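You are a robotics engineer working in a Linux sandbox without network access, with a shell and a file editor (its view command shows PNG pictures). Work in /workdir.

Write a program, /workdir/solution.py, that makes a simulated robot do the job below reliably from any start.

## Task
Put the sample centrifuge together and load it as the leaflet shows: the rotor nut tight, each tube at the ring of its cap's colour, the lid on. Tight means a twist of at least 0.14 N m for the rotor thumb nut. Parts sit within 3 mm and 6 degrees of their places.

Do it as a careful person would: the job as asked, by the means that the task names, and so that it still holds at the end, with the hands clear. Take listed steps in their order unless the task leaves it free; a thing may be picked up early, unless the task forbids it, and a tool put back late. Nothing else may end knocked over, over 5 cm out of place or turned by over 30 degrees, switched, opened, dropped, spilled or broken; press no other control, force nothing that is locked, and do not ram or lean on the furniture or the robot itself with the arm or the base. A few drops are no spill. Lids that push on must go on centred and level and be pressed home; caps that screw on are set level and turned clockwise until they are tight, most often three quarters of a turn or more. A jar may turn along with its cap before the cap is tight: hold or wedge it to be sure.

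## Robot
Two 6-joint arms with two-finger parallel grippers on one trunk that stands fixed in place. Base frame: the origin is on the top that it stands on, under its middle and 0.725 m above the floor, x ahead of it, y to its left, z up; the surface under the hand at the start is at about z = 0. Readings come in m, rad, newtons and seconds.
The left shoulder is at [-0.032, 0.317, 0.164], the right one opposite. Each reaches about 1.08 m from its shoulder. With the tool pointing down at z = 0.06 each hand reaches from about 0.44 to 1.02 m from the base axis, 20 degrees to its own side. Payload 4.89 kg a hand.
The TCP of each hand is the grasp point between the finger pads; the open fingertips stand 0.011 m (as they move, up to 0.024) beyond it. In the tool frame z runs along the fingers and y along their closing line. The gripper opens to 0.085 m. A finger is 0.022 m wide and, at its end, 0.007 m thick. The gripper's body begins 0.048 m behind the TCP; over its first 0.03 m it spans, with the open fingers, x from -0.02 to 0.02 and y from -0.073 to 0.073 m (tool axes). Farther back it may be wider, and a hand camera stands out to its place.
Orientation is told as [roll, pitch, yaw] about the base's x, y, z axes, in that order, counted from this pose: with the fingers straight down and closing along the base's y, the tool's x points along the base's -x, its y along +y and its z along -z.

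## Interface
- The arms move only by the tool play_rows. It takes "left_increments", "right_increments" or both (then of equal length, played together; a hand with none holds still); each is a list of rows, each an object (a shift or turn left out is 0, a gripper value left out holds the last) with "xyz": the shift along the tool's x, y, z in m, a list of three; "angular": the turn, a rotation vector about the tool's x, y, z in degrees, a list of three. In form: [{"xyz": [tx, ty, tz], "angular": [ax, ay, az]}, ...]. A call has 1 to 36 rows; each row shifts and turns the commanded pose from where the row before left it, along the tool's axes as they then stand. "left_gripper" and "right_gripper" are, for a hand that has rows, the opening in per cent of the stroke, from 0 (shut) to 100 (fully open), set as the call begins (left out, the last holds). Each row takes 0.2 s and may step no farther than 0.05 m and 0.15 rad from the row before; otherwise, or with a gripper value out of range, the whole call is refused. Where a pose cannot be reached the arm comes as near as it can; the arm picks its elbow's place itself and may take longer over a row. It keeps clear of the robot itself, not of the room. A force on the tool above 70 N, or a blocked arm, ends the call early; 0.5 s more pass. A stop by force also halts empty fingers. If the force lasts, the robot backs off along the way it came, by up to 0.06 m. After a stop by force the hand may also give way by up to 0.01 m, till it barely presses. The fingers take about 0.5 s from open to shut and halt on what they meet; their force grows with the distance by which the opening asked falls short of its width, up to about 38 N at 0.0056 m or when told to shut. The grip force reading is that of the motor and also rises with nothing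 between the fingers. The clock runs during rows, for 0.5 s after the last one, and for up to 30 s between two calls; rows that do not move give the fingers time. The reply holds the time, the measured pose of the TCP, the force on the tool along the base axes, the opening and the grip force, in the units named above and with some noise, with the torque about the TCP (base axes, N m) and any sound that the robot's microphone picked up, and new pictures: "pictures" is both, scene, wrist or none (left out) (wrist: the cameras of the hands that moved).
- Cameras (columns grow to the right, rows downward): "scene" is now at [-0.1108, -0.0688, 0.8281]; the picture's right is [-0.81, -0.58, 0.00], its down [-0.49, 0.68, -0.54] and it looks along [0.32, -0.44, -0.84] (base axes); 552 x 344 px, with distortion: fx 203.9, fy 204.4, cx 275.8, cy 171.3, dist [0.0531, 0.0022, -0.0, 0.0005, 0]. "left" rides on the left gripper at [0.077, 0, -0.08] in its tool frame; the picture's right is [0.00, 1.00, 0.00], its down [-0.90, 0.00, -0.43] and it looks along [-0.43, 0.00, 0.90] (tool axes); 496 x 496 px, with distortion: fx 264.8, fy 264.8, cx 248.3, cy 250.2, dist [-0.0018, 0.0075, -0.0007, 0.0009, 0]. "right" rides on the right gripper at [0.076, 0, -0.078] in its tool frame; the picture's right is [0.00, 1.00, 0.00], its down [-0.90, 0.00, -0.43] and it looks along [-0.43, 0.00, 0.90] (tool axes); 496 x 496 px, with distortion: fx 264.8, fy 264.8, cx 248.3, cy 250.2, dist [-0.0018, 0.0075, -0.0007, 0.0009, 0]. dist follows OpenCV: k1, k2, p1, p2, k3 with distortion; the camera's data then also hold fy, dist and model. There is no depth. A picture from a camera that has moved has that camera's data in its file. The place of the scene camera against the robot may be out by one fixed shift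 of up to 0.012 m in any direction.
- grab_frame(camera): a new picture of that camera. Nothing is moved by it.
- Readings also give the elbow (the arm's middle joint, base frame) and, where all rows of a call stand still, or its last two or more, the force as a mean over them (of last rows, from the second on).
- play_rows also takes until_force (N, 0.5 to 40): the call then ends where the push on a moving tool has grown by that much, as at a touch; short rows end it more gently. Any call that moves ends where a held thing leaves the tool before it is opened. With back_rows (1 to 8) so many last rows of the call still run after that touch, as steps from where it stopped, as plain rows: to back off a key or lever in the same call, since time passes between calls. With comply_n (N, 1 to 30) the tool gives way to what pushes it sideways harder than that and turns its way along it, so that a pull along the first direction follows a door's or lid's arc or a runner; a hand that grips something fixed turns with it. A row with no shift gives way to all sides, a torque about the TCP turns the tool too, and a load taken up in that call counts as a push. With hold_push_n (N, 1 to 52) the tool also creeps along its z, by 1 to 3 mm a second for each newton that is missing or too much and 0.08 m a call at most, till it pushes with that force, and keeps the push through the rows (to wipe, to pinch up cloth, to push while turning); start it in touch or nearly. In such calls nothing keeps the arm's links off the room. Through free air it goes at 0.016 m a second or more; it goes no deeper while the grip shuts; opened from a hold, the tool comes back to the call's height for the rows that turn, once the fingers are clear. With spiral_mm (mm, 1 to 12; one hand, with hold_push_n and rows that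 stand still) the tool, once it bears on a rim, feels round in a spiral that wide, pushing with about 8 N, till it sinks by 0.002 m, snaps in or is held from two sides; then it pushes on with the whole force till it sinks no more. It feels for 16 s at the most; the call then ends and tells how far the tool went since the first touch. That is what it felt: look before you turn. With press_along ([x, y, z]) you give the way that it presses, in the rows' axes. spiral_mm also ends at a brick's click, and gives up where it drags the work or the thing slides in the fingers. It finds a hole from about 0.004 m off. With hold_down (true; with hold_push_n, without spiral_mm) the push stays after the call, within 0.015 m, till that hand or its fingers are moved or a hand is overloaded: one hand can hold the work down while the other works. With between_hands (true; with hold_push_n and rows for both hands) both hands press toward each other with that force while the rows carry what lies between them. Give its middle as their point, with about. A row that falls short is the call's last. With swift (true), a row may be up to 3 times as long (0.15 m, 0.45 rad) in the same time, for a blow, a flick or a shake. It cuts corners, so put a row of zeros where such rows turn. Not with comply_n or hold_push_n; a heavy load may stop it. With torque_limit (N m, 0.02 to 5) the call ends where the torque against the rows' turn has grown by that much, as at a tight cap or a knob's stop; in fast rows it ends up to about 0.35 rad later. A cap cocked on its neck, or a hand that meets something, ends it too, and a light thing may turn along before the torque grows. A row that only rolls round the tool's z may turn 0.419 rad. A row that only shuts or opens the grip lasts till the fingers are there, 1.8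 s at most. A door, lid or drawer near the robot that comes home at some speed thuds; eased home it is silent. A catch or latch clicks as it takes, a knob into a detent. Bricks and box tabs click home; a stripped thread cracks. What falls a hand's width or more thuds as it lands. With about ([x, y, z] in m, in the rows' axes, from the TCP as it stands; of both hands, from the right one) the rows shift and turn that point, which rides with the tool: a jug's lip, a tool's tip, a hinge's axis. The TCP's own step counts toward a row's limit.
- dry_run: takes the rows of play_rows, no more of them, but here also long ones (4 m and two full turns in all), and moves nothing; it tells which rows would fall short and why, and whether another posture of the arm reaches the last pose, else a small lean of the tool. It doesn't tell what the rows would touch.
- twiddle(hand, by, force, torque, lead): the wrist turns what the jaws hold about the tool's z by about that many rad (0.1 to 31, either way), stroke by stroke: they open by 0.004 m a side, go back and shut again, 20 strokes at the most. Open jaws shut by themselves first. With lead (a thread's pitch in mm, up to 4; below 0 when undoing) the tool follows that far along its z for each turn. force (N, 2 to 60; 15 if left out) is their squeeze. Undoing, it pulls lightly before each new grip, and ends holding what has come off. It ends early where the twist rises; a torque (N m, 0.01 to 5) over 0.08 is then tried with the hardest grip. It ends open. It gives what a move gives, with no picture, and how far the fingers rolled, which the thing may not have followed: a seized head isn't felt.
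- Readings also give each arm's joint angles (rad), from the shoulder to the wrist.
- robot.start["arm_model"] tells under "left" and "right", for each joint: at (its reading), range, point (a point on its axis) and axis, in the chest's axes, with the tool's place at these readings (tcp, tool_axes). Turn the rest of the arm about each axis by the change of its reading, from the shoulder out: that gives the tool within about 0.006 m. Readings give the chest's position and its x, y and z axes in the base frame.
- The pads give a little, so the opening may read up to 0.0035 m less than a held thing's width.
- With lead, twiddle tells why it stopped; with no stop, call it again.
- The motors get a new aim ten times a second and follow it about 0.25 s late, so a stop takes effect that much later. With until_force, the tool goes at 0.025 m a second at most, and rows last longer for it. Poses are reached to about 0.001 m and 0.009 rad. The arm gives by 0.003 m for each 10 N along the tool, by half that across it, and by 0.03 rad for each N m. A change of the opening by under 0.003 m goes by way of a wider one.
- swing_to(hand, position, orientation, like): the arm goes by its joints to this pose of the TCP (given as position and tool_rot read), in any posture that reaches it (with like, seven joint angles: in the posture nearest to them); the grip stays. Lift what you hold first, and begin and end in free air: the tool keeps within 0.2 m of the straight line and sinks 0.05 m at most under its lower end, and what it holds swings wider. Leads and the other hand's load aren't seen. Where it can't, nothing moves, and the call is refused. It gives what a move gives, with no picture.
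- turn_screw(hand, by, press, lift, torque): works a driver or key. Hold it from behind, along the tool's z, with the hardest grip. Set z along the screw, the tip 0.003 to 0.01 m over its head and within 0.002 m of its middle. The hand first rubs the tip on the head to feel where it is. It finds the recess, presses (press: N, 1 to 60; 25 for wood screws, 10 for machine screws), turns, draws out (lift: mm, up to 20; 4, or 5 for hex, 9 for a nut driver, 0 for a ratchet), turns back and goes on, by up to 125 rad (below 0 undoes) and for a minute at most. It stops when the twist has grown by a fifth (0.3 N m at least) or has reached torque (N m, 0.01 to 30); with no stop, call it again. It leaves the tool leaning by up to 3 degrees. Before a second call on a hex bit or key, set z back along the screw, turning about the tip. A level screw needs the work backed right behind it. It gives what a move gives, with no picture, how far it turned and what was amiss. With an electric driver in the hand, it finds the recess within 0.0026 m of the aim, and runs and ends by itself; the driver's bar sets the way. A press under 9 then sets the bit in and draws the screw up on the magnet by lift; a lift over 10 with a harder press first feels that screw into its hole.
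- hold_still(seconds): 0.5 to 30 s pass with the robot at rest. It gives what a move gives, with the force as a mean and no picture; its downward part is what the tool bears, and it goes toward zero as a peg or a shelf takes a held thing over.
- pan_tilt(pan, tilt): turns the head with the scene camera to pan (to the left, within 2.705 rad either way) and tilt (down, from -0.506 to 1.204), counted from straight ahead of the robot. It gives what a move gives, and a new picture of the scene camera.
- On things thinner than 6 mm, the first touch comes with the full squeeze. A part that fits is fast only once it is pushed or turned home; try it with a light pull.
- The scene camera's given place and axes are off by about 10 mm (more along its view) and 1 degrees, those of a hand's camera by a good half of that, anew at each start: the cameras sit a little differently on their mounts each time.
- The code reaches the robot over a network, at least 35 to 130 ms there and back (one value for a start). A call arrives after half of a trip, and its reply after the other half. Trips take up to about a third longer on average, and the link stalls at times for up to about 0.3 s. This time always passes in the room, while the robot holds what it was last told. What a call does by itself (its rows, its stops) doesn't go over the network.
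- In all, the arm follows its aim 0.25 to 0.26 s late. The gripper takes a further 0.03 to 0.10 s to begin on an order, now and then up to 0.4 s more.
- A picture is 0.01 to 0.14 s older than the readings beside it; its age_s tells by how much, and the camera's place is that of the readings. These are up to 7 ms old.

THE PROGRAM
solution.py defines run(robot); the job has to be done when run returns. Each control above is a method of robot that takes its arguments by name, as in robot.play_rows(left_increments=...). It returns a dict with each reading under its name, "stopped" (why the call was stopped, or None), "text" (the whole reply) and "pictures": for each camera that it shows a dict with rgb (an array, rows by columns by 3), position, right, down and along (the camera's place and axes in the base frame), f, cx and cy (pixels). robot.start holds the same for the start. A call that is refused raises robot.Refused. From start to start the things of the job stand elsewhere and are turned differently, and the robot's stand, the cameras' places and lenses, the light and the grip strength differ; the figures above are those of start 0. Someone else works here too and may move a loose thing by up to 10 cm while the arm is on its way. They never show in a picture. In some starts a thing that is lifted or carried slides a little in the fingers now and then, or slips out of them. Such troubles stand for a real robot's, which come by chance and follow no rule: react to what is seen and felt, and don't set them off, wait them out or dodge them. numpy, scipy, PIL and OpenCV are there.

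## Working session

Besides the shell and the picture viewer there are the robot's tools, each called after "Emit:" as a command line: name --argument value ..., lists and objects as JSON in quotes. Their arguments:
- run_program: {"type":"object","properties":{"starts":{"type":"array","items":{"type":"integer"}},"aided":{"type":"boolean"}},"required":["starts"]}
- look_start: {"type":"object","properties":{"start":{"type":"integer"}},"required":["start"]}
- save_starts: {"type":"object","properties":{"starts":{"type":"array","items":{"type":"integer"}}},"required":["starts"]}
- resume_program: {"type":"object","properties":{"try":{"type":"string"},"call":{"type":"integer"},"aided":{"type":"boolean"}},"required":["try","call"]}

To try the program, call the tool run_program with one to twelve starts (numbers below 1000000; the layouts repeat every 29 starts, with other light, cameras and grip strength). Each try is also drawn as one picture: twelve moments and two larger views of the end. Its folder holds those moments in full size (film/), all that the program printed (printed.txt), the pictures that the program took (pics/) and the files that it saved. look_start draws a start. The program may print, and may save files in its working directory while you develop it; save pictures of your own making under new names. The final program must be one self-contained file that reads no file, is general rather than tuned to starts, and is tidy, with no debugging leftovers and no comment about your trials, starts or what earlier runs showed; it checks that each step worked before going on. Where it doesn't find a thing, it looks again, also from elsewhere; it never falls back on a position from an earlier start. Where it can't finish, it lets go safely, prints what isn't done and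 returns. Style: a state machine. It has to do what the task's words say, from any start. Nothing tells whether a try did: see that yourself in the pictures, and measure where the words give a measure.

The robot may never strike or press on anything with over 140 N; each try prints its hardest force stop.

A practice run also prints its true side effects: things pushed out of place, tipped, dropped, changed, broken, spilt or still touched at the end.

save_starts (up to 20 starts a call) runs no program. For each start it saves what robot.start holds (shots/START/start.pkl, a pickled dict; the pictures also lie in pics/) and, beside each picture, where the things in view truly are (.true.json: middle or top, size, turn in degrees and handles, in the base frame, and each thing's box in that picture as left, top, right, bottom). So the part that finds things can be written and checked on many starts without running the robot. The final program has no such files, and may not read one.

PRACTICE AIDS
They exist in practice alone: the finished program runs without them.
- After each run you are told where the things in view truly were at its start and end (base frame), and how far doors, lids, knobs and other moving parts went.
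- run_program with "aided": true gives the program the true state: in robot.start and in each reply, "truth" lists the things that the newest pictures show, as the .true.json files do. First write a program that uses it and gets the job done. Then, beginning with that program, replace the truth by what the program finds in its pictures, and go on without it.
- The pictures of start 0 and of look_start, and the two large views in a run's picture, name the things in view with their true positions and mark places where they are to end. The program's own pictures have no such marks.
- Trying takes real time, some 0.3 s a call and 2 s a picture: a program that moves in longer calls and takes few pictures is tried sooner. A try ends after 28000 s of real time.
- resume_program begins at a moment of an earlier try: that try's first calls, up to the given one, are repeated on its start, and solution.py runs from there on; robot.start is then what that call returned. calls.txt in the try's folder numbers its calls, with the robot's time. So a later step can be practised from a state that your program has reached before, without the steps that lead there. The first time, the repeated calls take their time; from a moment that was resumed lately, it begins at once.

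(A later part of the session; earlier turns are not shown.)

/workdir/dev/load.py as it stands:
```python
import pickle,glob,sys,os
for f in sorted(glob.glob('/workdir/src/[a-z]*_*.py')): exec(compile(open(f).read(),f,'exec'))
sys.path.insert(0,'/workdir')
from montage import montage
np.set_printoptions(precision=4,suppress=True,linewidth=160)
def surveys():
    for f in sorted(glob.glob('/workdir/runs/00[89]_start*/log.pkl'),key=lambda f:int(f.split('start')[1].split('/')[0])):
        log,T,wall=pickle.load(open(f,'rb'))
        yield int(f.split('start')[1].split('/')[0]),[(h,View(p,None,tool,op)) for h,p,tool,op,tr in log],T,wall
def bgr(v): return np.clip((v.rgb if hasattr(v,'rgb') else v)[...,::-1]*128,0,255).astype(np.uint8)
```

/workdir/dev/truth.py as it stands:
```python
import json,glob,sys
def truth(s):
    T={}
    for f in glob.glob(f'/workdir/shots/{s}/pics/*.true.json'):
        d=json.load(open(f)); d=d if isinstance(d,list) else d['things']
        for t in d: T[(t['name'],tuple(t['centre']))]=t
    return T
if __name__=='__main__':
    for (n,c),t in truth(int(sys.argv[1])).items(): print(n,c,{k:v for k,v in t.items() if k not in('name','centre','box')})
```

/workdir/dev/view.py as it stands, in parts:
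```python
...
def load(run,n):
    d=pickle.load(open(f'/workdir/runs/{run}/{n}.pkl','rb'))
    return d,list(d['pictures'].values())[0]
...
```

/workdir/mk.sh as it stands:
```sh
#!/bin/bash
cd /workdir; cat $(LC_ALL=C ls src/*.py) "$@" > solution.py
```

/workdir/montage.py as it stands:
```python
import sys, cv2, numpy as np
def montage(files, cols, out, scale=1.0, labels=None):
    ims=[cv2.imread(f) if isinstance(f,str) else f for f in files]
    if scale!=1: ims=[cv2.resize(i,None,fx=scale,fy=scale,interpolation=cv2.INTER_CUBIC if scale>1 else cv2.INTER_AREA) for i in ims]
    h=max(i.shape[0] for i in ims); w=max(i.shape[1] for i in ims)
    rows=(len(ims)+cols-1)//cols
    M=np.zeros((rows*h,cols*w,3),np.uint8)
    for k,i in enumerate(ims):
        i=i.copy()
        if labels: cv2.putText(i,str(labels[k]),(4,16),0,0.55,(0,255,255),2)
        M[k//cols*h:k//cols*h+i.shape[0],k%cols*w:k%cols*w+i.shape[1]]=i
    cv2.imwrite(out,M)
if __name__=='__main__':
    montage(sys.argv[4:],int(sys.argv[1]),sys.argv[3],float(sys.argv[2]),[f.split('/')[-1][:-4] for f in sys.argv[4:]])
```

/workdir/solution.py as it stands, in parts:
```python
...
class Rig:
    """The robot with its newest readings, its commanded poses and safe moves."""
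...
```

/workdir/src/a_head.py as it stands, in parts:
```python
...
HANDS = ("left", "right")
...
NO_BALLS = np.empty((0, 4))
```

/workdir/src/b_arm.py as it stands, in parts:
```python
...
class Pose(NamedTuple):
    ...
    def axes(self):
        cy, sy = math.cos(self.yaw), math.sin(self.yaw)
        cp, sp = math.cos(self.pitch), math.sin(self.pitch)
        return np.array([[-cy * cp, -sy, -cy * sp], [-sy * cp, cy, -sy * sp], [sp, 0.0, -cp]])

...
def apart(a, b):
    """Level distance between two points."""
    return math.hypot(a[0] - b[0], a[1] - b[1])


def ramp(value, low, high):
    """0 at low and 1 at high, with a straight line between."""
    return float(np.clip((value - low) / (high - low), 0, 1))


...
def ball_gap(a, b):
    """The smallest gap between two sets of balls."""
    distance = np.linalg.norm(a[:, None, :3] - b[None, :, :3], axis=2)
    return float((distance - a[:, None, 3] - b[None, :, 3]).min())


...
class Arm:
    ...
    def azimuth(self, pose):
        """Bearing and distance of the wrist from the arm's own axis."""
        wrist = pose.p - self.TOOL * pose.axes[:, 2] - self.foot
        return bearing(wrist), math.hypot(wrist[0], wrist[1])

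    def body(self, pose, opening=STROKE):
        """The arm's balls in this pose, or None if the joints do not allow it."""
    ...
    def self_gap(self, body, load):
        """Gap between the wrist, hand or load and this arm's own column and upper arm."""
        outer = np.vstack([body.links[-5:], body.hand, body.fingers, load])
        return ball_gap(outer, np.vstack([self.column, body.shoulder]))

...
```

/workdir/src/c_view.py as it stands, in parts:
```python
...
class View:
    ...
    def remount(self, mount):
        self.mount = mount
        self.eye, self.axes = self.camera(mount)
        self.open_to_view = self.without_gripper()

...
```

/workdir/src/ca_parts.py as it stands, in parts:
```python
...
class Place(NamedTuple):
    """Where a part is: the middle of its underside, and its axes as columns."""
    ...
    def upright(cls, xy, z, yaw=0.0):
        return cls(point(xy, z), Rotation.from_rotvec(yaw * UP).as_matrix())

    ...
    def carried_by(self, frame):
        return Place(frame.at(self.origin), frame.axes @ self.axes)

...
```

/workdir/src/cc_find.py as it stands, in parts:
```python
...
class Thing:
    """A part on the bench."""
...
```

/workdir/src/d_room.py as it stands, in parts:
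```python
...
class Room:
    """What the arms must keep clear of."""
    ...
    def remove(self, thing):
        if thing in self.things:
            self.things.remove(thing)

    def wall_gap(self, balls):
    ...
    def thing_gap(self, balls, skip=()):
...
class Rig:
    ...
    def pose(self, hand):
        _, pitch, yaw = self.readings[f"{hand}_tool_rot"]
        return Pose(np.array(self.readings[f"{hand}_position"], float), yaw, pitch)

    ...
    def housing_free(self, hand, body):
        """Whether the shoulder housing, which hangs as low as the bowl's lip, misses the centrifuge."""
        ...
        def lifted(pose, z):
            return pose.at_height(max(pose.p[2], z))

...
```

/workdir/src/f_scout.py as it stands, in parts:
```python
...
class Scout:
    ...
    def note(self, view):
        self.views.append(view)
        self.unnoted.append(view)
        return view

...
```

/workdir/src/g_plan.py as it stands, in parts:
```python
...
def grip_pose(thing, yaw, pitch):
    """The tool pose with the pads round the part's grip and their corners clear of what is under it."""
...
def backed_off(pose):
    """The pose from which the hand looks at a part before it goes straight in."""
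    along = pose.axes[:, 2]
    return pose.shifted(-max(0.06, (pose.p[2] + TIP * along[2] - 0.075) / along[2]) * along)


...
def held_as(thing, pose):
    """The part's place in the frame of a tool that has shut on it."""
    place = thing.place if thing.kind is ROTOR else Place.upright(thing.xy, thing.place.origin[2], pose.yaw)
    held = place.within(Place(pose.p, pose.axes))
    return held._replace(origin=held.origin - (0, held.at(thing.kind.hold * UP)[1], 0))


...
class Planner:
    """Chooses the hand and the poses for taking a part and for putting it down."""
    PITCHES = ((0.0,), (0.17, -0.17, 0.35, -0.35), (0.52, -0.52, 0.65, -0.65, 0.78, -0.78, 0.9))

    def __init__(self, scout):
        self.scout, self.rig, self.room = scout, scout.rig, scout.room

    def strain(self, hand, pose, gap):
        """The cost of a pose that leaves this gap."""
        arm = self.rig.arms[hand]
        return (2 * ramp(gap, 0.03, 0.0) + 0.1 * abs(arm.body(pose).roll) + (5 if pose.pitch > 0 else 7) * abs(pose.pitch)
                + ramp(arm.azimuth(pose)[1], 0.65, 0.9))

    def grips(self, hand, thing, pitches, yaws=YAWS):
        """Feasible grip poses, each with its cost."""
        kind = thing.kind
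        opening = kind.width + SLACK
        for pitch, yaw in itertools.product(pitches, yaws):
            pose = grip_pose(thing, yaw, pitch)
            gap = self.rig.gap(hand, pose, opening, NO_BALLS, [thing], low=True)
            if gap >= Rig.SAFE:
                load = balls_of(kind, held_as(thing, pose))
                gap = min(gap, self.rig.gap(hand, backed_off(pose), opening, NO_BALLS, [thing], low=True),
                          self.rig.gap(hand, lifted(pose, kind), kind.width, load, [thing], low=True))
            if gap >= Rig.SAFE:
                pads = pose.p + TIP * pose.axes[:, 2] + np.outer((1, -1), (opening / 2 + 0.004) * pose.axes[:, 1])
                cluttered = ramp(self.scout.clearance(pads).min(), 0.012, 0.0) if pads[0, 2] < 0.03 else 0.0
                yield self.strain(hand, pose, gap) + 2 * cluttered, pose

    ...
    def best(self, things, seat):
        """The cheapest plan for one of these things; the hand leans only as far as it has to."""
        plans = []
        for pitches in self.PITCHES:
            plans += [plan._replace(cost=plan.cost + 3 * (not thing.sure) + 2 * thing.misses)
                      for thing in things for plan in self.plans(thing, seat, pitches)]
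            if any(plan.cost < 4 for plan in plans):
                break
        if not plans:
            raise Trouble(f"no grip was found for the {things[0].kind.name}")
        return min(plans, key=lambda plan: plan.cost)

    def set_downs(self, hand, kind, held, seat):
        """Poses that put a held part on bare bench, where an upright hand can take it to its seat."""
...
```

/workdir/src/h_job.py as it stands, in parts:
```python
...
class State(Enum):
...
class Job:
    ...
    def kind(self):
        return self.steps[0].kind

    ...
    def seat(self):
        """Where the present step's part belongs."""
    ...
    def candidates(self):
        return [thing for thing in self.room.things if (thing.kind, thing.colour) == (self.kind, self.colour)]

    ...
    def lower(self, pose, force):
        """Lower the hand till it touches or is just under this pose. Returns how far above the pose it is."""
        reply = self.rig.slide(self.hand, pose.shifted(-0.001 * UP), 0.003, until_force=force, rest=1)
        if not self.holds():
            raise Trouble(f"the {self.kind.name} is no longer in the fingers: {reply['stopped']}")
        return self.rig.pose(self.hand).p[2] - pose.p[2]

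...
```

```bash
cd /workdir; cat > dev/log.py <<'E'


import pickle, time, traceback
np.set_printoptions(precision=4, suppress=True, linewidth=200)
class Tap:
    def __init__(s, robot, out):
        s._r, s._out, s.n, s.start, s.Refused, s.t = robot, out, 0, robot.start, robot.Refused, 0
    def __getattr__(s, name):
        def call(**kw):
            rep = getattr(s._r, name)(**kw); s.n += 1; s.t = rep.get('time', s.t); s.last = rep
            h = kw.get('hand') or ('left' if 'left_increments' in kw else 'right')
            odd = [l for l in rep['text'].split('\n') if not l.startswith(('left_', 'right_', 'chest', 'head', 'time', 'truth', 'left joints', 'right joints')) and 'picture' not in l[:40] and l.strip()]
            opts = {k: v for k, v in kw.items() if not k.endswith('increments') and k not in ('pictures', 'press_along')}
            s._out.write(f"    #{s.n} {h[0]} {len(kw.get(h + '_increments', []))} {opts or ''} p{np.array(rep[h + '_position'])} r{np.round(rep[h + '_tool_rot'], 3)} w{rep[h + '_width']} F{rep[h + '_force']} {' | '.join(odd)[:330]}\n")
            return rep
        return call
def run(robot):
    out = open('log.txt', 'w'); tap = Tap(robot, out); job = Job(tap); views = []; now = {}
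    def say(*a): out.write(' '.join(str(x) for x in a) + '\n'); out.flush()
    orig = job.rig.view_of
    def view_of(hand, reply):
        v = orig(hand, reply)
        views.append(dict(n=tap.n, hand=hand, tool=tuple(v.tool), opening=v.opening, mount=v.mount, state=now.get('state'), step=now.get('step'),
                          held=None if job.held is None else tuple(job.held), rotor=None if job.rotor is None else tuple(job.rotor), truth=reply.get('truth'),
                          thing=job.plan and tuple(job.plan.thing.place), picture={k: x for k, x in v.picture.items() if k != 'rgb'}, screens=v.screens))
        return v
    job.rig.view_of = view_of
    def wrapped(name):
        f = getattr(job, name)
        def g():
            now['state'], now['step'] = name, str(job.steps[0]) if job.steps else ''
            say(f'{name.upper()} [{now["step"]}] #{tap.n} t={tap.t:.0f} cpu={time.process_time():.0f}')
            try: r = f()
            except Exception as e:
                say('  TROUBLE', e); raise
            if name in ('locate', 'measure', 'survey', 'search'):
                say('  wall', job.room.wall, 'base', job.room.base.place.origin, job.room.base.place.yaw, [(t.kind.name, t.colour, *np.round(t.xy, 3).tolist(), round(t.score, 2)) for t in job.room.things])
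            if name == 'calibrate': say('  mounts', job.rig.mounts)
            if name == 'choose' and r is State.APPROACH: p = job.plan; say('  plan', round(p.cost, 2), p.hand, p.thing.xy, p.thing.colour, round(p.pose.yaw, 2), p.pose.pitch, p.direct)
            return r
        return g
    for st in State:
        if st is not State.END: setattr(job, st.name.lower(), wrapped(st.name.lower()))
    G = globals(); fit0, in_hand0 = G['fit'], G['in_hand']
    def fit1(vs, kind, place, *a, **k):
        r = fit0(vs, kind, place, *a, **k)
        if now.get('state') in ('approach', 'carry', 'check', 'tighten') and not now.get('quiet'):
            say('  fit', kind.name, r.place.origin, 'd', np.round(1000 * (r.place.origin - place.origin), 1), 'yaw %.3f' % r.place.yaw, 'match %.2f shown %.2f' % (r.match, r.shown))
        return r
    def in_hand1(view, kind, held):
        now['quiet'] = True; r = in_hand0(view, kind, held); now['quiet'] = False
        m = fit0([view], kind, r.carried_by(Place(*view.tool)), np.zeros(6), reaches=(1.5,)).match
        say('  in_hand', kind.name, 'd', np.round(1000 * (r.origin - held.origin), 1), 'turn', np.round(Rotation.from_matrix(r.axes @ held.axes.T).as_rotvec(), 3), 'match %.2f' % m)
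        return r
    G['fit'], G['in_hand'] = fit1, in_hand1
    try: job.run()
    except Exception: print(traceback.format_exc()[-900:])
    finally:
        G['fit'], G['in_hand'] = fit0, in_hand0
        say('END', tap.n, tap.t); print('calls', tap.n, 'time', tap.t, 'pics', len(views), 'cpu', round(time.process_time()))
        pickle.dump(views, open('views.pkl', 'wb')); out.close()
E
cat > dev/t12.py <<'E'
# offline planner test on layouts with whole truth
from load import *
import time
from truth import truth
NAMES={'rotor':ROTOR,'clamp washer':WASHER,'rotor thumb nut':NUT,'steel bucket':BUCKET,'dome lid':LID,'red capped tube':TUBE,'blue capped tube':TUBE,'yellow capped tube':TUBE}
class R: pass
for s,views,T,wall in surveys():
    if len(sys.argv)>1 and str(s) not in sys.argv[1:]: continue
    r=R(); r.start=pickle.load(open(f'/workdir/shots/{s}/start.pkl','rb'))
    job=Job(r); room=job.room
    b=[c for n,c in T if n=='centrifuge base'][0]
    room.base=Thing(BASE,Place.upright(b,0,math.pi/2),1); room.wall=b[1]-.548; room.back=b[0]+.39; room.clutter=.045; job.rig.stops=None
    for (n,c),t in T.items():
        if n in NAMES:
            k=NAMES[n]
            if not any(x.kind is k and apart(x.xy,c)<0.01 for x in room.things): room.add(Thing(k,Place.upright(c,k.stands,math.radians(t['yaw'])),1,n.split()[0] if k is TUBE else ''))
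    M=pickle.load(open('/workdir/dev/mounts2.pkl','rb'))
    for h,v in views:
        v.hand=h; v.remount(M[s,h]) if (s,h) in M else None; job.scout.note(v)
    job.rotor=Place.upright(b,.103,math.pi/2); job.ring_colours=['red','red','yellow','yellow','blue','blue']
    out=[]; t0=time.time()
    while job.steps:
        try:
            p=job.planner.best(job.candidates(),job.seat()); o=f'{job.kind.name[:2]}:{p.hand[0]}{p.pose.pitch or ""}({p.cost:.1f})'
            room.remove(p.thing)
            if not p.direct:
                sp=next(job.planner.set_downs(p.hand,job.kind,held_as(p.thing,p.pose),job.seat()),None)
                o+='>'+('NOSPOT' if sp is None else '%.2f,%.2f'%tuple(sp.p[:2]))
        except (Trouble,IndexError) as e: o=f'{job.kind.name[:2]}:FAIL'
        out.append(o); job.steps.pop(0)
    print(s,b[:2],' '.join(out),'%.0fs'%(time.time()-t0))
    if len(sys.argv)>1: cv2.imwrite('/workdir/m.png',np.clip(job.scout.bare[::-1,::-1]*3000,0,255).astype(np.uint8))
E
cd dev; python3 t12.py
```

```text
0 (0.33, -0.54) ro:r0.35(6.1) wa:l(8.9)>0.34,-0.38 nu:r(0.1) bu:r(1.4) bu:r(1.3) bu:r(1.6) bu:r(1.2) bu:r(1.3) bu:r0.17(3.8) tu:r(0.2) tu:r(0.1) tu:r(0.9) tu:r(0.1) tu:r(0.1) tu:r(0.2) li:r(0.0) 14s
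1 (0.331, -0.44) ro:r0.17(3.6) wa:l0.35(6.4) nu:r(0.0) bu:r(1.4) bu:r(1.3) bu:r(1.5) bu:r(1.3) bu:r0.35(6.1) bu:r0.52(9.7)>0.48,-0.49 tu:r(1.2) tu:r(0.1) tu:r(0.3) tu:r(0.1) tu:r(0.6) tu:r(0.2) li:r(0.0) 13s
3 (0.23, 0.01) ro:r(1.9) wa:l0.65(10.6)>0.07,0.14 nu:l0.65(10.5)>0.06,0.10 bu:r(1.4) bu:l(1.3) bu:l(2.4) bu:l(2.1) bu:r-0.17(5.0) bu:FAIL tu:l(0.5) tu:r(0.2) tu:r(0.1) tu:l(0.0) tu:l(0.2) tu:l(0.3) li:l(0.0) 17s
4 (0.33, -0.44) ro:r0.35(6.0) wa:r(0.1) nu:r(0.1) bu:r(1.5) bu:r(1.3) bu:r(1.5) bu:r(1.3) bu:r0.17(3.1) bu:r0.35(4.9) tu:r(1.2) tu:r(0.1) tu:r(0.3) tu:r(0.1) tu:r(0.7) tu:r(0.2) li:r(0.0) 13s
5 (0.28, 0.01) ro:l(1.5) wa:l(0.0) nu:r(1.6) bu:r(1.4) bu:r(1.3) bu:l(1.6) bu:l(1.9) bu:l(2.1) bu:r(1.9) tu:r(0.4) tu:r(0.2) tu:r(0.1) tu:l(0.1) tu:l(0.2) tu:r(0.0) li:l(0.0) 14s
9 (0.33, -0.34) ro:r(1.7) wa:r(0.4) nu:r(0.0) bu:r(1.5) bu:r(1.2) bu:r(1.5) bu:r(1.4) bu:r-0.17(4.9) bu:r0.35(5.7) tu:r(0.3) tu:r(0.1) tu:r(0.2) tu:r(0.1) tu:r(0.2) tu:r(0.1) li:r(0.0) 12s
11 (0.33, -0.34) ro:r(1.7) wa:r(0.0) nu:r(0.1) bu:r(1.5) bu:r(1.3) bu:r(1.4) bu:r(1.5) bu:r0.17(4.5) bu:r0.35(4.9) tu:r(0.3) tu:r(0.1) tu:r(0.2) tu:r(0.3) tu:r(0.2) tu:r(0.3) li:r(0.0) 12sTraceback (most recent call last):
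  File "/workdir/dev/t12.py", line 11, in <module>
    b=[c for n,c in T if n=='centrifuge base'][0]
      ~~~~~~~~~~~~~~~~~~~~~~~~~~~~~~~~~~~~~~~~^^^
IndexError: list index out of range
```

```bash
cd /workdir/dev; sed -i "s/    b=\[c for n,c in T if n=='centrifuge base'\]\[0\]/    b=([c for n,c in T if n=='centrifuge base']+[(.33,round(wall+.55,2))])[0]/" t12.py; python3 t12.py 13 17 19 20 21 22 23; python3 - <<'E'
from load import *
for s,views,T,wall in surveys():
    if s in(3,5,17,19,13): print(s,wall,sorted((n[:6],c[:2]) for n,c in T if 'tube' not in n))
E
```

```text
13 (0.33, np.float64(0.01)) ro:r(1.9) wa:r0.35(5.2) nu:l0.17(1.8) bu:l(1.4) bu:r(1.3) bu:r(1.4) bu:r(1.4) bu:l(1.6) bu:l(1.7) tu:r(0.4) tu:r(0.7) tu:r(0.1) tu:l(0.2) tu:l(0.1) tu:r(0.0) li:l(0.0) 14s
17 (0.33, np.float64(0.01)) ro:l(1.4) wa:r(0.0) nu:l0.17(1.8) bu:r(1.4) bu:l(1.3) bu:r(1.4) bu:l(2.3) bu:l0.17(3.5) bu:FAIL tu:r(0.4) tu:r(0.4) tu:r(0.1) tu:l(0.1) tu:l(0.1) tu:r(0.0) li:l(0.0) 15s
19 (0.33, np.float64(0.02)) ro:l(1.7) wa:r(0.4) nu:l0.35(3.6) bu:r(1.4) bu:r(1.3) bu:l(1.6) bu:l(1.4) bu:l0.17(3.0) bu:l-0.35(8.8) tu:r(0.4) tu:r(0.6) tu:r(0.1) tu:l(0.1) tu:l(0.1) tu:r(0.1) li:l(0.0) 15s
20 (0.33, -0.54) ro:r(1.8) wa:r0.17(3.1) nu:r(0.0) bu:r(1.4) bu:r(1.3) bu:r(1.6) bu:r(1.5) bu:r0.17(3.1) bu:r-0.35(8.6) tu:r(0.2) tu:r(0.1) tu:r(0.9) tu:r(0.0) tu:r(0.1) tu:r(0.2) li:r(0.0) 9s
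21 (0.33, -0.14) ro:r(1.4) wa:r(0.0) nu:l(0.0) bu:r(1.5) bu:r(1.2) bu:r(1.5) bu:r(2.4) bu:r0.17(3.3) bu:r-0.35(8.9) tu:r(0.4) tu:r(0.2) tu:r(0.2) tu:r(0.3) tu:r(0.2) tu:r(0.1) li:l(0.0) 11s
22 (0.33, -0.44) ro:r(1.7) wa:FAIL nu:r(0.0) bu:r(1.5) bu:r(1.3) bu:r(1.5) bu:r0.17(3.0) bu:r-0.17(4.1) bu:r0.35(4.9) tu:r(1.2) tu:r(0.1) tu:r(0.3) tu:r(0.1) tu:r(0.7) tu:r(0.2) li:r(0.0) 10s
23 (0.33, -0.54) ro:r(1.5) wa:r(0.0) nu:r(1.0) bu:r(1.4) bu:r(1.3) bu:r(1.6) bu:r(1.2) bu:r(1.3) bu:r0.35(4.9) tu:r(0.2) tu:r(0.1) tu:r(0.9) tu:r(0.0) tu:r(0.1) tu:r(0.2) li:r(0.0) 10s
3 -0.5480000000000003 [('centri', (0.23, 0.01)), ('clamp ', (0.196, 0.433)), ('dome l', (0.388, 0.266)), ('rotor', (0.175, 0.233)), ('rotor ', (0.173, 0.366)), ('steel ', (0.089, -0.001)), ('steel ', (0.198, -0.178)), ('steel ', (0.203, -0.298)), ('steel ', (0.221, -0.395)), ('steel ', (0.366, -0.235)), ('steel ', (0.406, -0.366))]
5 -0.5480000000000003 [('centri', (0.28, 0.01)), ('clamp ', (0.235, 0.227)), ('cocoa ', (0.63, 0.3)), ('dome l', (0.442, 0.284)), ('rotor', (0.05, 0.146)), ('rotor ', (0.205, 0.294)), ('steel ', (0.108, -0.261)), ('steel ', (0.127, -0.022)), ('steel ', (0.138, -0.092)), ('steel ', (0.387, -0.233)), ('steel ', (0.408, -0.309)), ('steel ', (0.412, -0.025))]
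13 -0.5400000000000003 [('clamp ', (0.205, 0.36)), ('dome l', (0.446, 0.33)), ('rotor', (0.191, 0.231)), ('rotor ', (0.273, 0.358)), ('steel ', (0.145, -0.072)), ('steel ', (0.153, -0.288)), ('steel ', (0.181, 0.1)), ('steel ', (0.415, -0.335)), ('steel ', (0.45, -0.221)), ('steel ', (0.464, -0.117))]
17 -0.5440000000000003 [('clamp ', (0.24, 0.208)), ('dome l', (0.462, 0.248)), ('rotor', (0.055, 0.151)), ('rotor ', (0.3, 0.374)), ('steel ', (0.103, -0.155)), ('steel ', (0.103, -0.099)), ('steel ', (0.145, -0.029)), ('steel ', (0.388, -0.272)), ('steel ', (0.393, -0.13)), ('steel ', (0.421, 0.02))]
19 -0.5320000000000003 [('clamp ', (0.09, 0.269)), ('dome l', (0.474, 0.261)), ('rotor', (0.243, 0.212)), ('rotor ', (0.251, 0.34)), ('steel ', (0.081, 0.039)), ('steel ', (0.099, -0.144)), ('steel ', (0.134, -0.024)), ('steel ', (0.255, -0.218)), ('steel ', (0.4, -0.16)), ('steel ', (0.401, -0.269))]
```

```bash
cd /workdir/dev; cat >> t12.py <<'E'
    if len(sys.argv)>1: print('  left:',[(t.kind.name,t.xy) for t in room.things])
E
python3 t12.py 3 17 22; grep -h -o "centrifuge base[^\n]*" ../runs/00[89]_start17/printed.txt | head -2; ls ../runs/008_start17/pics | head -3
```

```text
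3 (0.23, 0.01) ro:r(1.9) wa:l0.65(10.6)>0.07,0.14 nu:l0.65(10.5)>0.06,0.10 bu:r(1.4) bu:l(1.3) bu:l(2.4) bu:l(2.1) bu:r-0.17(5.0) bu:FAIL tu:l(0.5) tu:r(0.2) tu:r(0.1) tu:l(0.0) tu:l(0.2) tu:l(0.3) li:l(0.0) 16s
  left: [('bucket', array([ 0.089, -0.001]))]
17 (0.33, np.float64(0.01)) ro:l(1.4) wa:r(0.0) nu:l0.17(1.8) bu:r(1.4) bu:l(1.3) bu:r(1.4) bu:l(2.3) bu:l0.17(3.5) bu:FAIL tu:r(0.4) tu:r(0.4) tu:r(0.1) tu:l(0.1) tu:l(0.1) tu:r(0.0) li:l(0.0) 14s
  left: [('bucket', array([0.421, 0.02 ]))]
22 (0.33, -0.44) ro:r(1.7) wa:FAIL nu:r(0.0) bu:r(1.5) bu:r(1.3) bu:r(1.5) bu:r0.17(3.0) bu:r-0.17(4.1) bu:r0.35(4.9) tu:r(1.2) tu:r(0.1) tu:r(0.3) tu:r(0.1) tu:r(0.7) tu:r(0.2) li:r(0.0) 7s
  left: [('washer', array([ 0.15 , -0.487]))]
000_left.json
000_left.png
000_right.json
```

Emit:
look_start --start 3

```text
time: 0.0
left_position: [0.5588, -0.0495, 0.321]
left_tool_rot: [0.0, 0.0, 0.0]
left_force: [0.7, 0.2, 0.2]
left_ft_torque: [0.02, 0.02, -0.01]
left_width: 0.085
left_grasp_force: 0.0
left_joint angles: [0.559, 0.438, 0.0, 1.096, 1.534, 1.571, 0.559]
left_elbow: [0.2085, 0.3198, 0.549]
right_position: [0.5132, -0.2819, 0.3209]
right_tool_rot: [0.0, 0.0, 0.0]
right_force: [0.1, 0.0, -0.5]
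right_ft_torque: [-0.03, -0.03, -0.02]
right_width: 0.085
right_grasp_force: 0.1
right_joint angles: [0.009, -0.087, 0.0, 1.721, 1.634, 1.571, 0.009]
right_elbow: [0.0229, -0.4158, 0.5857]
chest position: [0.0, 0.0, 0.1641]
chest axes: [[1.0, 0.0, 0.0], [0.0, 1.0, 0.0], [0.0, 0.0, 1.0]]
head pan, tilt: [0.007, 1.087]
pictures: runs/019_start3/pics/000_scene.png, runs/019_start3/pics/000_right.png, runs/019_start3/pics/000_left.png
```

```bash
cd /workdir; python3 - <<'E'
import cv2
im=cv2.imread('shots/3/pics/000_scene.png'); cv2.imwrite('m.png',cv2.resize(im,None,fx=2,fy=2,interpolation=cv2.INTER_CUBIC))
E
cat > dev/t13.py <<'E'
from load import *
class R: pass
def setup(s,b,things):
    r=R(); r.start=pickle.load(open(f'/workdir/shots/{s}/start.pkl','rb'))
    job=Job(r); room=job.room
    room.base=Thing(BASE,Place.upright(b,0,math.pi/2),1); room.wall=b[1]-.548; room.back=b[0]+.39; room.clutter=.045; job.rig.stops=None
    for k,c in things: room.add(Thing(k,Place.upright(c,k.stands),1))
    return job
def why(job,hand,pose,opening,skip):
    rig=job.rig; arm,room=rig.arms[hand],rig.room; body=arm.body(pose,opening)
    if body is None: return -1,'ik'
    if not rig.housing_free(hand,body): return -1,'housing'
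    ends,middle=body.fingers,np.vstack([body.links,body.hand]); balls=np.vstack([body.shoulder,middle,ends])
    return min((room.wall_gap(balls),'wall'),(room.thing_gap(middle),'middle'),(room.thing_gap(body.shoulder,[room.base]),'sh'),(room.thing_gap(ends,skip)+.008,'ends'),(float((middle[:,2]-middle[:,3]).min())-room.clutter+.015,'clutter'),(arm.self_gap(body,NO_BALLS)-.008,'self'),(ball_gap(balls,Room.POLE)-.008,'pole'))
if __name__=='__main__':
  for s,b,k,c in ((3,(.23,.01),BUCKET,(.089,-.001)),(22,(.33,-.44),WASHER,(.15,-.487)),(17,(.28,.01),BUCKET,(.421,.02))):
    job=setup(s,b,[(k,c)]); t=job.room.things[0]; res=[]
    for h in HANDS:
        for pitch in np.arange(-1.2,1.3,.1):
            for yaw in YAWS:
                p=grip_pose(t,yaw,pitch); g=min(why(job,h,p,k.width+.02,[t]),why(job,h,backed_off(p),k.width+.02,[t]),why(job,h,lifted(p,k),k.width,[t])); res.append((round(g[0],4),g[1],h,round(pitch,2),round(math.degrees(yaw))))
    print(s,sorted(res,reverse=True)[:8])
E
cd dev; python3 t13.py
```

```text
3 [(0.005, 'pole', 'right', np.float64(-0.3), -135), (0.005, 'pole', 'left', np.float64(-0.3), -135), (0.0047, 'ends', 'right', np.float64(-0.3), 135), (0.0047, 'ends', 'left', np.float64(-0.3), 135), (0.0005, 'ends', 'right', np.float64(-0.4), 135), (0.0005, 'ends', 'left', np.float64(-0.4), 135), (-0.0009, 'pole', 'right', np.float64(-0.2), -135), (-0.0009, 'pole', 'left', np.float64(-0.2), -135)]
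22 [(0.0067, 'self', 'right', np.float64(0.7), -45), (0.0044, 'clutter', 'right', np.float64(-0.6), 135), (0.003, 'middle', 'right', np.float64(0.7), -30), (0.0024, 'middle', 'right', np.float64(0.8), -60), (0.0021, 'middle', 'right', np.float64(0.6), -15), (0.0009, 'middle', 'right', np.float64(0.8), -45), (-0.0007, 'self', 'right', np.float64(0.6), -30), (-0.0033, 'pole', 'left', np.float64(0.9), 60)]
17 [(0.0314, 'wall', 'right', np.float64(0.4), -30), (0.0314, 'wall', 'left', np.float64(0.4), -30), (0.031, 'ends', 'right', np.float64(0.4), -45), (0.031, 'ends', 'left', np.float64(0.4), -45), (0.0306, 'ends', 'right', np.float64(0.4), 30), (0.0306, 'ends', 'left', np.float64(0.4), 30), (0.0304, 'wall', 'right', np.float64(0.5), -45), (0.0304, 'wall', 'left', np.float64(0.5), -45)]
```

View /workdir/m.png

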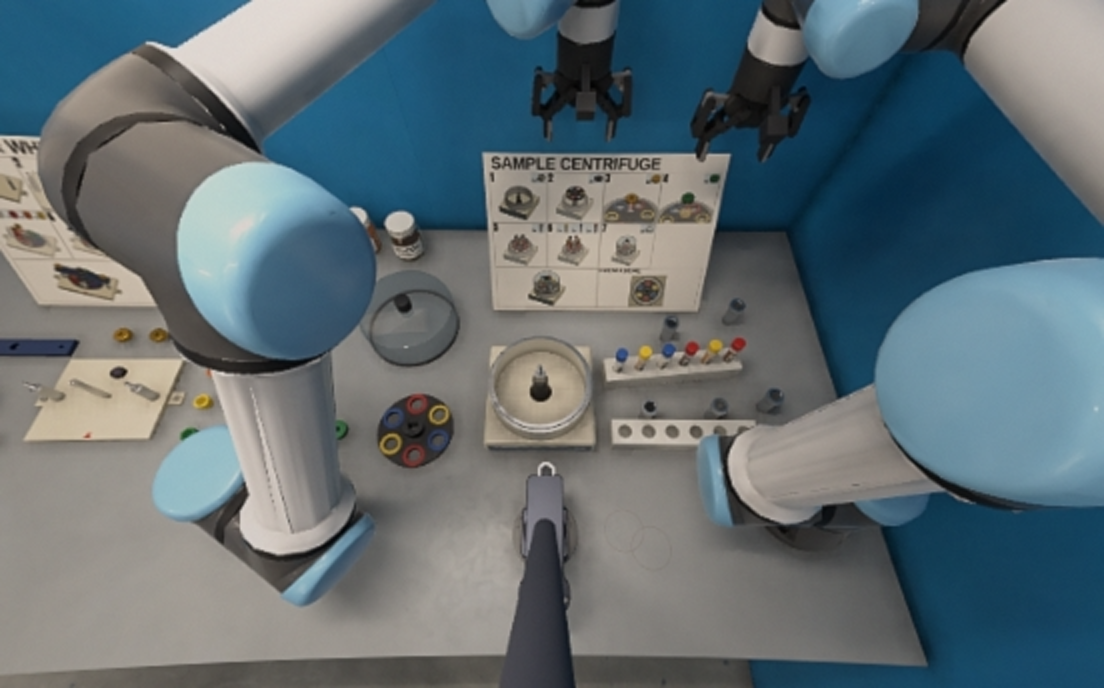

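```bash
cd /workdir; cat > dev/ed.py <<'E'
def sub(f,a,b,n=1):
    f='/workdir/src/'+f+'.py' if '/' not in f else f
    s=open(f).read(); assert a in s,(f,a); open(f,'w').write(s.replace(a,b) if n==0 else s.replace(a,b,n))
def between(f,a,b,new):
    f='/workdir/src/'+f+'.py' if '/' not in f else f
    s=open(f).read(); i=s.index(a); j=len(s) if b is None else s.index(b,i); open(f,'w').write(s[:i]+new+s[j:])
E
cd dev; python3 - <<'E'
from ed import *
sub('g_plan','''        return (2 * ramp(gap, 0.03, 0.0) + 0.1 * abs(arm.body(pose).roll) + (5 if pose.pitch > 0 else 7) * abs(pose.pitch)
                + ramp(arm.azimuth(pose)[1], 0.65, 0.9))''','''        return (2 * ramp(gap, 0.03, 0.0) + 15 * ramp(gap, Rig.SAFE, 0.0) + 0.1 * abs(arm.body(pose).roll)
                + (5 if pose.pitch > 0 else 7) * abs(pose.pitch) + ramp(arm.azimuth(pose)[1], 0.65, 0.9))''')
sub('g_plan','gap >= Rig.SAFE','gap > 0',0)
sub('g_plan','''(0.17, -0.17, 0.35, -0.35), (0.52, -0.52, 0.65, -0.65, 0.78, -0.78, 0.9))''','''(0.17, -0.17, 0.35, -0.35), (0.09, 0.26, -0.26, 0.44, -0.44, 0.52, -0.52),
               (0.6, -0.6, 0.68, -0.68, 0.76, -0.76, 0.85, 0.95))''')
sub('g_plan','''        for pitches in self.PITCHES:
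            plans''','''        for pitches, enough in zip(self.PITCHES, (4, 7, 10, 0)):
            plans''')
sub('g_plan','if any(plan.cost < 4 for plan in plans):','if any(plan.cost < enough for plan in plans):')
E
python3 t12.py 3 22; cd ..; ./mk.sh dev/log.py; python3 -c "import solution"
```

```text
3 (0.23, 0.01) ro:r(1.9) wa:l0.6(10.5)>0.36,-0.13 nu:l0.6(10.6)>0.36,-0.14 bu:r(1.4) bu:l(1.3) bu:l(2.4) bu:l(2.1) bu:l0.35(6.6) bu:l-0.35(15.2) tu:l(0.5) tu:r(0.2) tu:r(0.1) tu:l(0.0) tu:l(0.2) tu:l(0.3) li:l(0.0) 11s
  left: []
22 (0.33, -0.44) ro:r(1.7) wa:r0.68(18.8)>0.40,-0.27 nu:r(0.0) bu:r(1.5) bu:r(1.3) bu:r(1.5) bu:r0.17(3.0) bu:r-0.17(4.1) bu:r0.35(4.9) tu:r(1.2) tu:r(0.1) tu:r(0.3) tu:r(0.1) tu:r(0.7) tu:r(0.2) li:r(0.0) 7s
  left: []
```

Emit:
run_program --starts '[2,9]' --aided true

```text
start 2: the program ran to its end; ended at 761 s after 165 calls; force stops 0; side effects: none; picture: runs/020_start2/film.png
truly, at the start (base frame, m): rotor middle [0.288, 0.197, 0.013], turned -65.0 degrees; clamp washer middle [0.073, 0.195, 0.005], turned -7.0 degrees; red capped tube middle [0.351, -0.329, 0.056], turned -80.0 degrees; steel bucket middle [0.46, -0.414, 0.032], turned 77.0 degrees; blue capped tube middle [0.331, -0.208, 0.056], turned -80.0 degrees; steel bucket middle [0.297, -0.529, 0.032], turned -165.0 degrees; yellow capped tube middle [0.338, -0.249, 0.056], turned -80.0 degrees; steel bucket middle [0.432, -0.204, 0.032], turned 124.0 degrees; red capped tube middle [0.365, -0.41, 0.056], turned -80.0 degrees; blue capped tube middle [0.345, -0.289, 0.056], turned -80.0 degrees; steel bucket middle [0.11, -0.061, 0.032], turned -90.0 degrees; yellow capped tube middle [0.358, -0.37, 0.056], turned -80.0 degrees; dome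 lid middle [0.512, 0.222, 0.05], turned -90.0 degrees; rotor thumb nut middle [0.213, 0.38, 0.008], turned 34.0 degrees; centrifuge leaflet middle [0.581, -0.164, 0.133], turned -89.0 degrees; centrifuge base middle [0.33, -0.04, 0.077], turned -90.0 degrees
truly, at the end (base frame, m): rotor middle [0.33, -0.04, 0.116], turned -87.0 degrees; clamp washer middle [0.33, -0.04, 0.134], turned -3.0 degrees; steel bucket middle [0.078, -0.307, 0.032], turned 171.0 degrees; red capped tube middle [0.351, -0.329, 0.056], turned -80.0 degrees; steel bucket middle [0.283, -0.044, 0.09], turned -85.0 degrees; blue capped tube middle [0.331, -0.208, 0.056], turned -80.0 degrees; steel bucket middle [0.304, -0.001, 0.09], turned 80.0 degrees; yellow capped tube middle [0.338, -0.249, 0.056], turned -80.0 degrees; steel bucket middle [0.377, -0.037, 0.09], turned 112.0 degrees; red capped tube middle [0.365, -0.41, 0.056], turned -80.0 degrees; steel bucket middle [0.189, -0.297, 0.032], turned -30.0 degrees; blue capped tube middle [0.345, -0.289, 0.056], turned -80.0 degrees; steel bucket middle [0.356, -0.079, 0.09], turned 129.0 degrees; yellow capped tube middle [0.358, -0.37, 0.056], turned -80.0 degrees; dome lid middle [0.512, 0.222, 0.05], turned -90.0 degrees; rotor thumb nut middle [0.33, -0.04, 0.146], turned 124.0 degrees
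check: the washer does not show in its place
check: the bucket does not show in its place
carry: no way was found to put the bucket down
check: the rotor does not show where it was
approach: the right arm cannot make way
approach: the right arm cannot make way
approach: the right arm cannot make way
approach: the right arm cannot make way
approach: the right arm cannot make way
approach: the right arm cannot make way
approach: the right arm cannot make way
approach: the right arm cannot make way
Not done: bucket 5, bucket 6, tube 1, tube 2, tube 3, tube 4, tube 5, tube 6, lid
calls 165 time 761.1 pics 55 cpu 134

start 9: the program ran to its end; ended at 943 s after 268 calls; force stops 0; side effects: none; picture: runs/020_start9/film.png
truly, at the start (base frame, m): rotor middle [0.188, -0.084, 0.013], turned -32.0 degrees; clamp washer middle [0.333, -0.176, 0.005], turned -122.0 degrees; steel bucket middle [0.416, -0.51, 0.032], turned 63.0 degrees; red capped tube middle [0.334, -0.604, 0.056], turned -94.0 degrees; steel bucket middle [0.18, -0.512, 0.032], turned 75.0 degrees; blue capped tube middle [0.344, -0.481, 0.056], turned -94.0 degrees; steel bucket middle [0.069, -0.652, 0.032], turned -110.0 degrees; yellow capped tube middle [0.341, -0.522, 0.056], turned -94.0 degrees; steel bucket middle [0.154, -0.288, 0.032], turned -50.0 degrees; red capped tube middle [0.328, -0.686, 0.056], turned -94.0 degrees; steel bucket middle [0.436, -0.613, 0.032], turned -97.0 degrees; blue capped tube middle [0.338, -0.563, 0.056], turned -94.0 degrees; steel bucket middle [0.393, -0.807, 0.032], turned 6.0 degrees; yellow capped tube middle [0.331, -0.645, 0.056], turned -94.0 degrees; dome lid middle [0.495, -0.048, 0.05], turned -172.0 degrees; rotor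 thumb nut middle [0.23, 0.064, 0.008], turned 88.0 degrees
truly, at the end (base frame, m): rotor middle [0.33, -0.34, 0.116], turned -86.0 degrees; clamp washer middle [0.33, -0.339, 0.134], turned -84.0 degrees; steel bucket middle [0.356, -0.378, 0.09], turned 43.0 degrees; red capped tube middle [0.282, -0.342, 0.112], turned 179.0 degrees; steel bucket middle [0.31, -0.381, 0.09], turned -179.0 degrees; blue capped tube middle [0.31, -0.381, 0.112], turned 179.0 degrees; steel bucket middle [0.305, -0.301, 0.09], turned 179.0 degrees; yellow capped tube middle [0.305, -0.301, 0.112], turned 119.0 degrees; steel bucket middle [0.351, -0.297, 0.09], turned 89.0 degrees; red capped tube middle [0.376, -0.338, 0.112], turned -3.0 degrees; steel bucket middle [0.377, -0.337, 0.09], turned -53.0 degrees; blue capped tube middle [0.352, -0.296, 0.112], turned 14.0 degrees; steel bucket middle [0.283, -0.342, 0.09], turned -103.0 degrees; yellow capped tube middle [0.355, -0.378, 0.112], turned -91.0 degrees; dome lid middle [0.33, -0.339, 0.145], turned 144.0 degrees; rotor thumb nut middle [0.33, -0.34, 0.146], turned -3.0 degrees
fit: the rotor stays 26 mm above its seat
check: the washer does not show in its place
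fit: the bucket stays 41 mm above its seat
Done: the centrifuge is loaded and shut.
calls 268 time 942.6 pics 72 cpu 81
```

```bash
cd /workdir; cut -c1-260 runs/020_start2/log.txt | grep -v "^    #" | head -150
```

```text
LOCATE [rotor] #0 t=0 cpu=2
  wall -0.5880000000000003 base [ 0.3307 -0.048   0.    ] 0.0 [('rotor', '', 0.295, 0.196, 0.57)]
CALIBRATE [rotor] #2 t=12 cpu=3
  mounts {'left': array([-0.0018,  0.0037,  0.0031, -0.0056,  0.0044, -0.0087]), 'right': array([-0.0018,  0.0038, -0.0075, -0.0027,  0.0014, -0.0028])}
MEASURE [rotor] #15 t=68 cpu=9
  wall -0.5860821921485708 base [ 0.3294 -0.0411 -0.0009] 1.5850948816031496 [('rotor', '', 0.295, 0.196, 0.57)]
SURVEY [rotor] #19 t=89 cpu=14
  wall -0.5860821921485708 base [ 0.3294 -0.0411 -0.0009] 1.5850948816031496 [('rotor', '', 0.287, 0.196, 6.02), ('washer', '', 0.071, 0.193, 3.85), ('nut', '', 0.211, 0.38, 4.69), ('bucket', '', 0.108, -0.062, 3.39), ('bucket', '', 0.431, -0.205, 3.35), ('buc
CHOOSE [rotor] #39 t=239 cpu=76
  plan 1.8 left [0.287  0.1964]  -0.52 0.0 True
APPROACH [rotor] #39 t=239 cpu=81
  fit rotor [0.2872 0.1958 0.    ] d [-1.3  0.3  0. ] yaw -1.134 match 0.99 shown 0.91
GRIP [rotor] #41 t=255 cpu=81
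CARRY [rotor] #44 t=263 cpu=81
  in_hand rotor d [-0.9 -1.7 -1.2] turn [0.007 0.001 0.   ] match 0.95
FIT [rotor] #46 t=268 cpu=82
CHECK [rotor] #52 t=279 cpu=82
  fit rotor [ 0.3297 -0.0408  0.1031] d [-1.2  1.3  0.1] yaw -1.557 match 0.97 shown 1.00
CHOOSE [washer] #53 t=280 cpu=82
  plan 0.49 right [0.0708 0.1932]  0.79 0.0 True
APPROACH [washer] #53 t=280 cpu=82
  fit washer [0.0718 0.1944 0.    ] d [0.  0.2 0. ] yaw 0.000 match 0.98 shown 1.00
GRIP [washer] #55 t=290 cpu=83
CARRY [washer] #58 t=298 cpu=83
  in_hand washer d [-0.7  0.4 -1.1] turn [-0.    -0.013 -0.   ] match 0.85
  fit rotor [ 0.3293 -0.0396  0.103 ] d [-0.4  1.1  0. ] yaw -1.563 match 0.85 shown 0.88
FIT [washer] #60 t=303 cpu=83
CHECK [washer] #66 t=312 cpu=83
  fit rotor [ 0.3293 -0.0397  0.103 ] d [ 0. -0.  0.] yaw -1.561 match 0.94 shown 1.00
  fit washer [ 0.3274 -0.0412  0.1347] d [-1.9 -1.6  5.7] yaw 0.000 match 0.82 shown 1.00
  TROUBLE the washer does not show in its place
RECOVER [washer] #67 t=314 cpu=83
CHECK [washer] #67 t=314 cpu=83
  fit rotor [ 0.329  -0.0395  0.103 ] d [-0.3  0.2  0. ] yaw -1.562 match 0.92 shown 1.00
  fit washer [ 0.329  -0.0389  0.1306] d [-0.   0.6  1.6] yaw 0.000 match 0.53 shown 1.00
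CHOOSE [nut] #69 t=323 cpu=84
  plan 5.82 right [0.2107 0.3797]  -0.79 0.35 True
APPROACH [nut] #69 t=323 cpu=85
  fit nut [0.2125 0.379  0.    ] d [ 0.8 -0.7  0. ] yaw 0.000 match 0.60 shown 1.00
GRIP [nut] #70 t=328 cpu=85
CARRY [nut] #73 t=335 cpu=85
  in_hand nut d [-2.4  1.   2.6] turn [ 0.006 -0.007  0.002] match 0.82
  fit rotor [ 0.3293 -0.0391  0.103 ] d [0.3 0.4 0. ] yaw -1.562 match 0.79 shown 0.67
FIT [nut] #74 t=340 cpu=87
TIGHTEN [nut] #82 t=355 cpu=87
  fit rotor [ 0.3296 -0.0406  0.103 ] d [ 0.3 -1.5  0. ] yaw -1.557 match 0.89 shown 0.99
CHECK [nut] #93 t=538 cpu=88
  fit rotor [ 0.33   -0.0409  0.103 ] d [ 0.5 -0.3  0. ] yaw -1.558 match 0.94 shown 1.00
  fit nut [ 0.3295 -0.0402  0.1369] d [-0.6  0.6 -1.1] yaw 0.000 match 0.51 shown 1.00
CHOOSE [bucket 1] #94 t=540 cpu=88
  plan 1.26 right [ 0.431  -0.2052]  0.26 0.0 True
APPROACH [bucket 1] #94 t=540 cpu=88
  fit bucket [ 0.4302 -0.2049  0.    ] d [-0.5  0.5  0. ] yaw 0.000 match 0.70 shown 1.00
GRIP [bucket 1] #96 t=547 cpu=89
CARRY [bucket 1] #99 t=554 cpu=89
  in_hand bucket d [-0.8 -0.4 -0.8] turn [0.001 0.003 0.   ] match 0.63
  fit rotor [ 0.3281 -0.0398  0.103 ] d [-1.9  1.   0. ] yaw -1.561 match 0.90 shown 1.00
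FIT [bucket 1] #100 t=557 cpu=90
CHECK [bucket 1] #106 t=570 cpu=90
  fit rotor [ 0.3278 -0.0398  0.103 ] d [-0.3 -0.   0. ] yaw -1.565 match 0.85 shown 1.00
  fit bucket [ 0.3734 -0.0393  0.0613] d [-1.9  0.2  3.8] yaw 0.005 match 0.76 shown 1.00
  TROUBLE the bucket does not show in its place
RECOVER [bucket 1] #107 t=571 cpu=90
CHECK [bucket 1] #108 t=573 cpu=90
  fit rotor [ 0.3276 -0.0395  0.103 ] d [-0.3  0.3  0. ] yaw -1.566 match 0.74 shown 1.00
  fit bucket [ 0.375  -0.039   0.0577] d [-0.1  0.3  0.2] yaw 0.005 match 0.86 shown 1.00
CHOOSE [bucket 2] #110 t=586 cpu=91
  plan 1.93 right [ 0.4598 -0.4145]  -0.26 0.0 True
APPROACH [bucket 2] #110 t=586 cpu=91
  fit bucket [ 0.4584 -0.4139  0.    ] d [-0.2  0.8  0. ] yaw 0.000 match 0.68 shown 1.00
GRIP [bucket 2] #111 t=591 cpu=91
CARRY [bucket 2] #114 t=598 cpu=91
  in_hand bucket d [-3.9 -0.1 -1.3] turn [-0.005 -0.01   0.   ] match 0.98
  fit rotor [ 0.3289 -0.0391  0.103 ] d [1.4 0.4 0. ] yaw -1.565 match 0.93 shown 1.00
FIT [bucket 2] #116 t=606 cpu=92
CHECK [bucket 2] #122 t=619 cpu=92
  fit rotor [ 0.3298 -0.0393  0.103 ] d [ 0.9 -0.2  0. ] yaw -1.561 match 0.78 shown 1.00
  fit bucket [ 0.2836 -0.0398  0.0604] d [ 1.3 -0.   2.9] yaw -3.132 match 0.85 shown 1.00
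CHOOSE [bucket 3] #123 t=620 cpu=93
  plan 2.1 right [ 0.1085 -0.0624]  1.83 0.0 True
APPROACH [bucket 3] #123 t=620 cpu=93
  fit bucket [ 0.1089 -0.0605  0.    ] d [-0.4  0.1  0. ] yaw 0.000 match 0.88 shown 1.00
GRIP [bucket 3] #124 t=624 cpu=93
CARRY [bucket 3] #127 t=632 cpu=93
  TROUBLE no way was found to put the bucket down
RECOVER [bucket 3] #127 t=632 cpu=97
CARRY [bucket 3] #128 t=637 cpu=97
  in_hand bucket d [ 0.5 -0.   0. ] turn [-0.001  0.005 -0.   ] match 0.62
  fit rotor [ 0.3283 -0.0389  0.103 ] d [-1.5  0.5  0. ] yaw -1.562 match 0.87 shown 1.00
FIT [bucket 3] #129 t=643 cpu=98
CHECK [bucket 3] #135 t=656 cpu=98
  fit rotor [ 0.3285 -0.0393  0.103 ] d [ 0.2 -0.5  0. ] yaw -1.571 match 0.75 shown 1.00
  fit bucket [ 0.3511 -0.0797  0.06  ] d [-1.1  0.8  2.5] yaw -1.048 match 0.61 shown 1.00
CHOOSE [bucket 4] #136 t=657 cpu=98
  plan 4.89 right [ 0.2975 -0.5313]  -2.09 -0.17 True
APPROACH [bucket 4] #136 t=657 cpu=99
  fit bucket [ 0.2959 -0.5292  0.    ] d [0.6 0.4 0. ] yaw 0.000 match 0.85 shown 1.00
GRIP [bucket 4] #137 t=663 cpu=99
CARRY [bucket 4] #140 t=669 cpu=99
  in_hand bucket d [-0.7  1.  -0.2] turn [ 0.003 -0.006 -0.   ] match 0.75
  fit rotor [ 0.3295 -0.0405  0.103 ] d [ 1.  -1.2  0. ] yaw -1.572 match 0.87 shown 1.00
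FIT [bucket 4] #142 t=679 cpu=101
CHECK [bucket 4] #150 t=698 cpu=101
  fit rotor [ 0.3294 -0.0409  0.103 ] d [-0.1 -0.4  0. ] yaw -1.567 match 0.22 shown 0.99
  TROUBLE the rotor does not show where it was
RECOVER [bucket 4] #151 t=699 cpu=101
CHECK [bucket 4] #152 t=700 cpu=101
  fit rotor [ 0.3291 -0.0406  0.103 ] d [-0.4 -0.1  0. ] yaw -1.510 match 0.85 shown 1.00
  fit bucket [ 0.3031 -0.0011  0.0568] d [ 0.3 -0.1 -0.7] yaw 2.155 match 0.63 shown 1.00
CHOOSE [bucket 5] #156 t=712 cpu=101
  plan 6.44 left [ 0.0762 -0.309 ]  -1.05 -0.26 True
APPROACH [bucket 5] #156 t=712 cpu=103
  TROUBLE the right arm cannot make way
RECOVER [bucket 5] #157 t=721 cpu=105
CHOOSE [bucket 5] #157 t=721 cpu=105
  plan 7.44 left [ 0.0762 -0.309 ]  -1.05 -0.26 True
APPROACH [bucket 5] #157 t=721 cpu=106
  TROUBLE the right arm cannot make way
RECOVER [bucket 5] #158 t=726 cpu=109
CHOOSE [bucket 5] #158 t=726 cpu=109
  plan 8.44 left [ 0.0762 -0.309 ]  -1.05 -0.26 True
APPROACH [bucket 5] #158 t=726 cpu=110
  TROUBLE the right arm cannot make way
RECOVER [bucket 5] #159 t=730 cpu=112
CHOOSE [bucket 5] #159 t=730 cpu=112
  plan 9.44 left [ 0.0762 -0.309 ]  -1.05 -0.26 True
APPROACH [bucket 5] #159 t=730 cpu=114
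  TROUBLE the right arm cannot make way
RECOVER [bucket 5] #160 t=734 cpu=116
CHOOSE [bucket 5] #160 t=734 cpu=116
  plan 10.44 left [ 0.0762 -0.309 ]  -1.05 -0.26 True
APPROACH [bucket 5] #160 t=734 cpu=118
  TROUBLE the right arm cannot make way
RECOVER [bucket 5] #161 t=739 cpu=120
CHOOSE [bucket 5] #161 t=739 cpu=120
  plan 11.44 left [ 0.0762 -0.309 ]  -1.05 -0.26 True
APPROACH [bucket 5] #161 t=739 cpu=122
  TROUBLE the right arm cannot make way
RECOVER [bucket 5] #162 t=744 cpu=124
CHOOSE [bucket 5] #162 t=744 cpu=124
  plan 12.44 left [ 0.0762 -0.309 ]  -1.05 -0.26 True
APPROACH [bucket 5] #162 t=744 cpu=126
  TROUBLE the right arm cannot make way
RECOVER [bucket 5] #163 t=749 cpu=128
CHOOSE [bucket 5] #163 t=749 cpu=128
  plan 13.44 left [ 0.0762 -0.309 ]  -1.05 -0.26 True
APPROACH [bucket 5] #163 t=749 cpu=131
  TROUBLE the right arm cannot make way
RECOVER [bucket 5] #164 t=755 cpu=134
FINISH [bucket 5] #164 t=755 cpu=134
```

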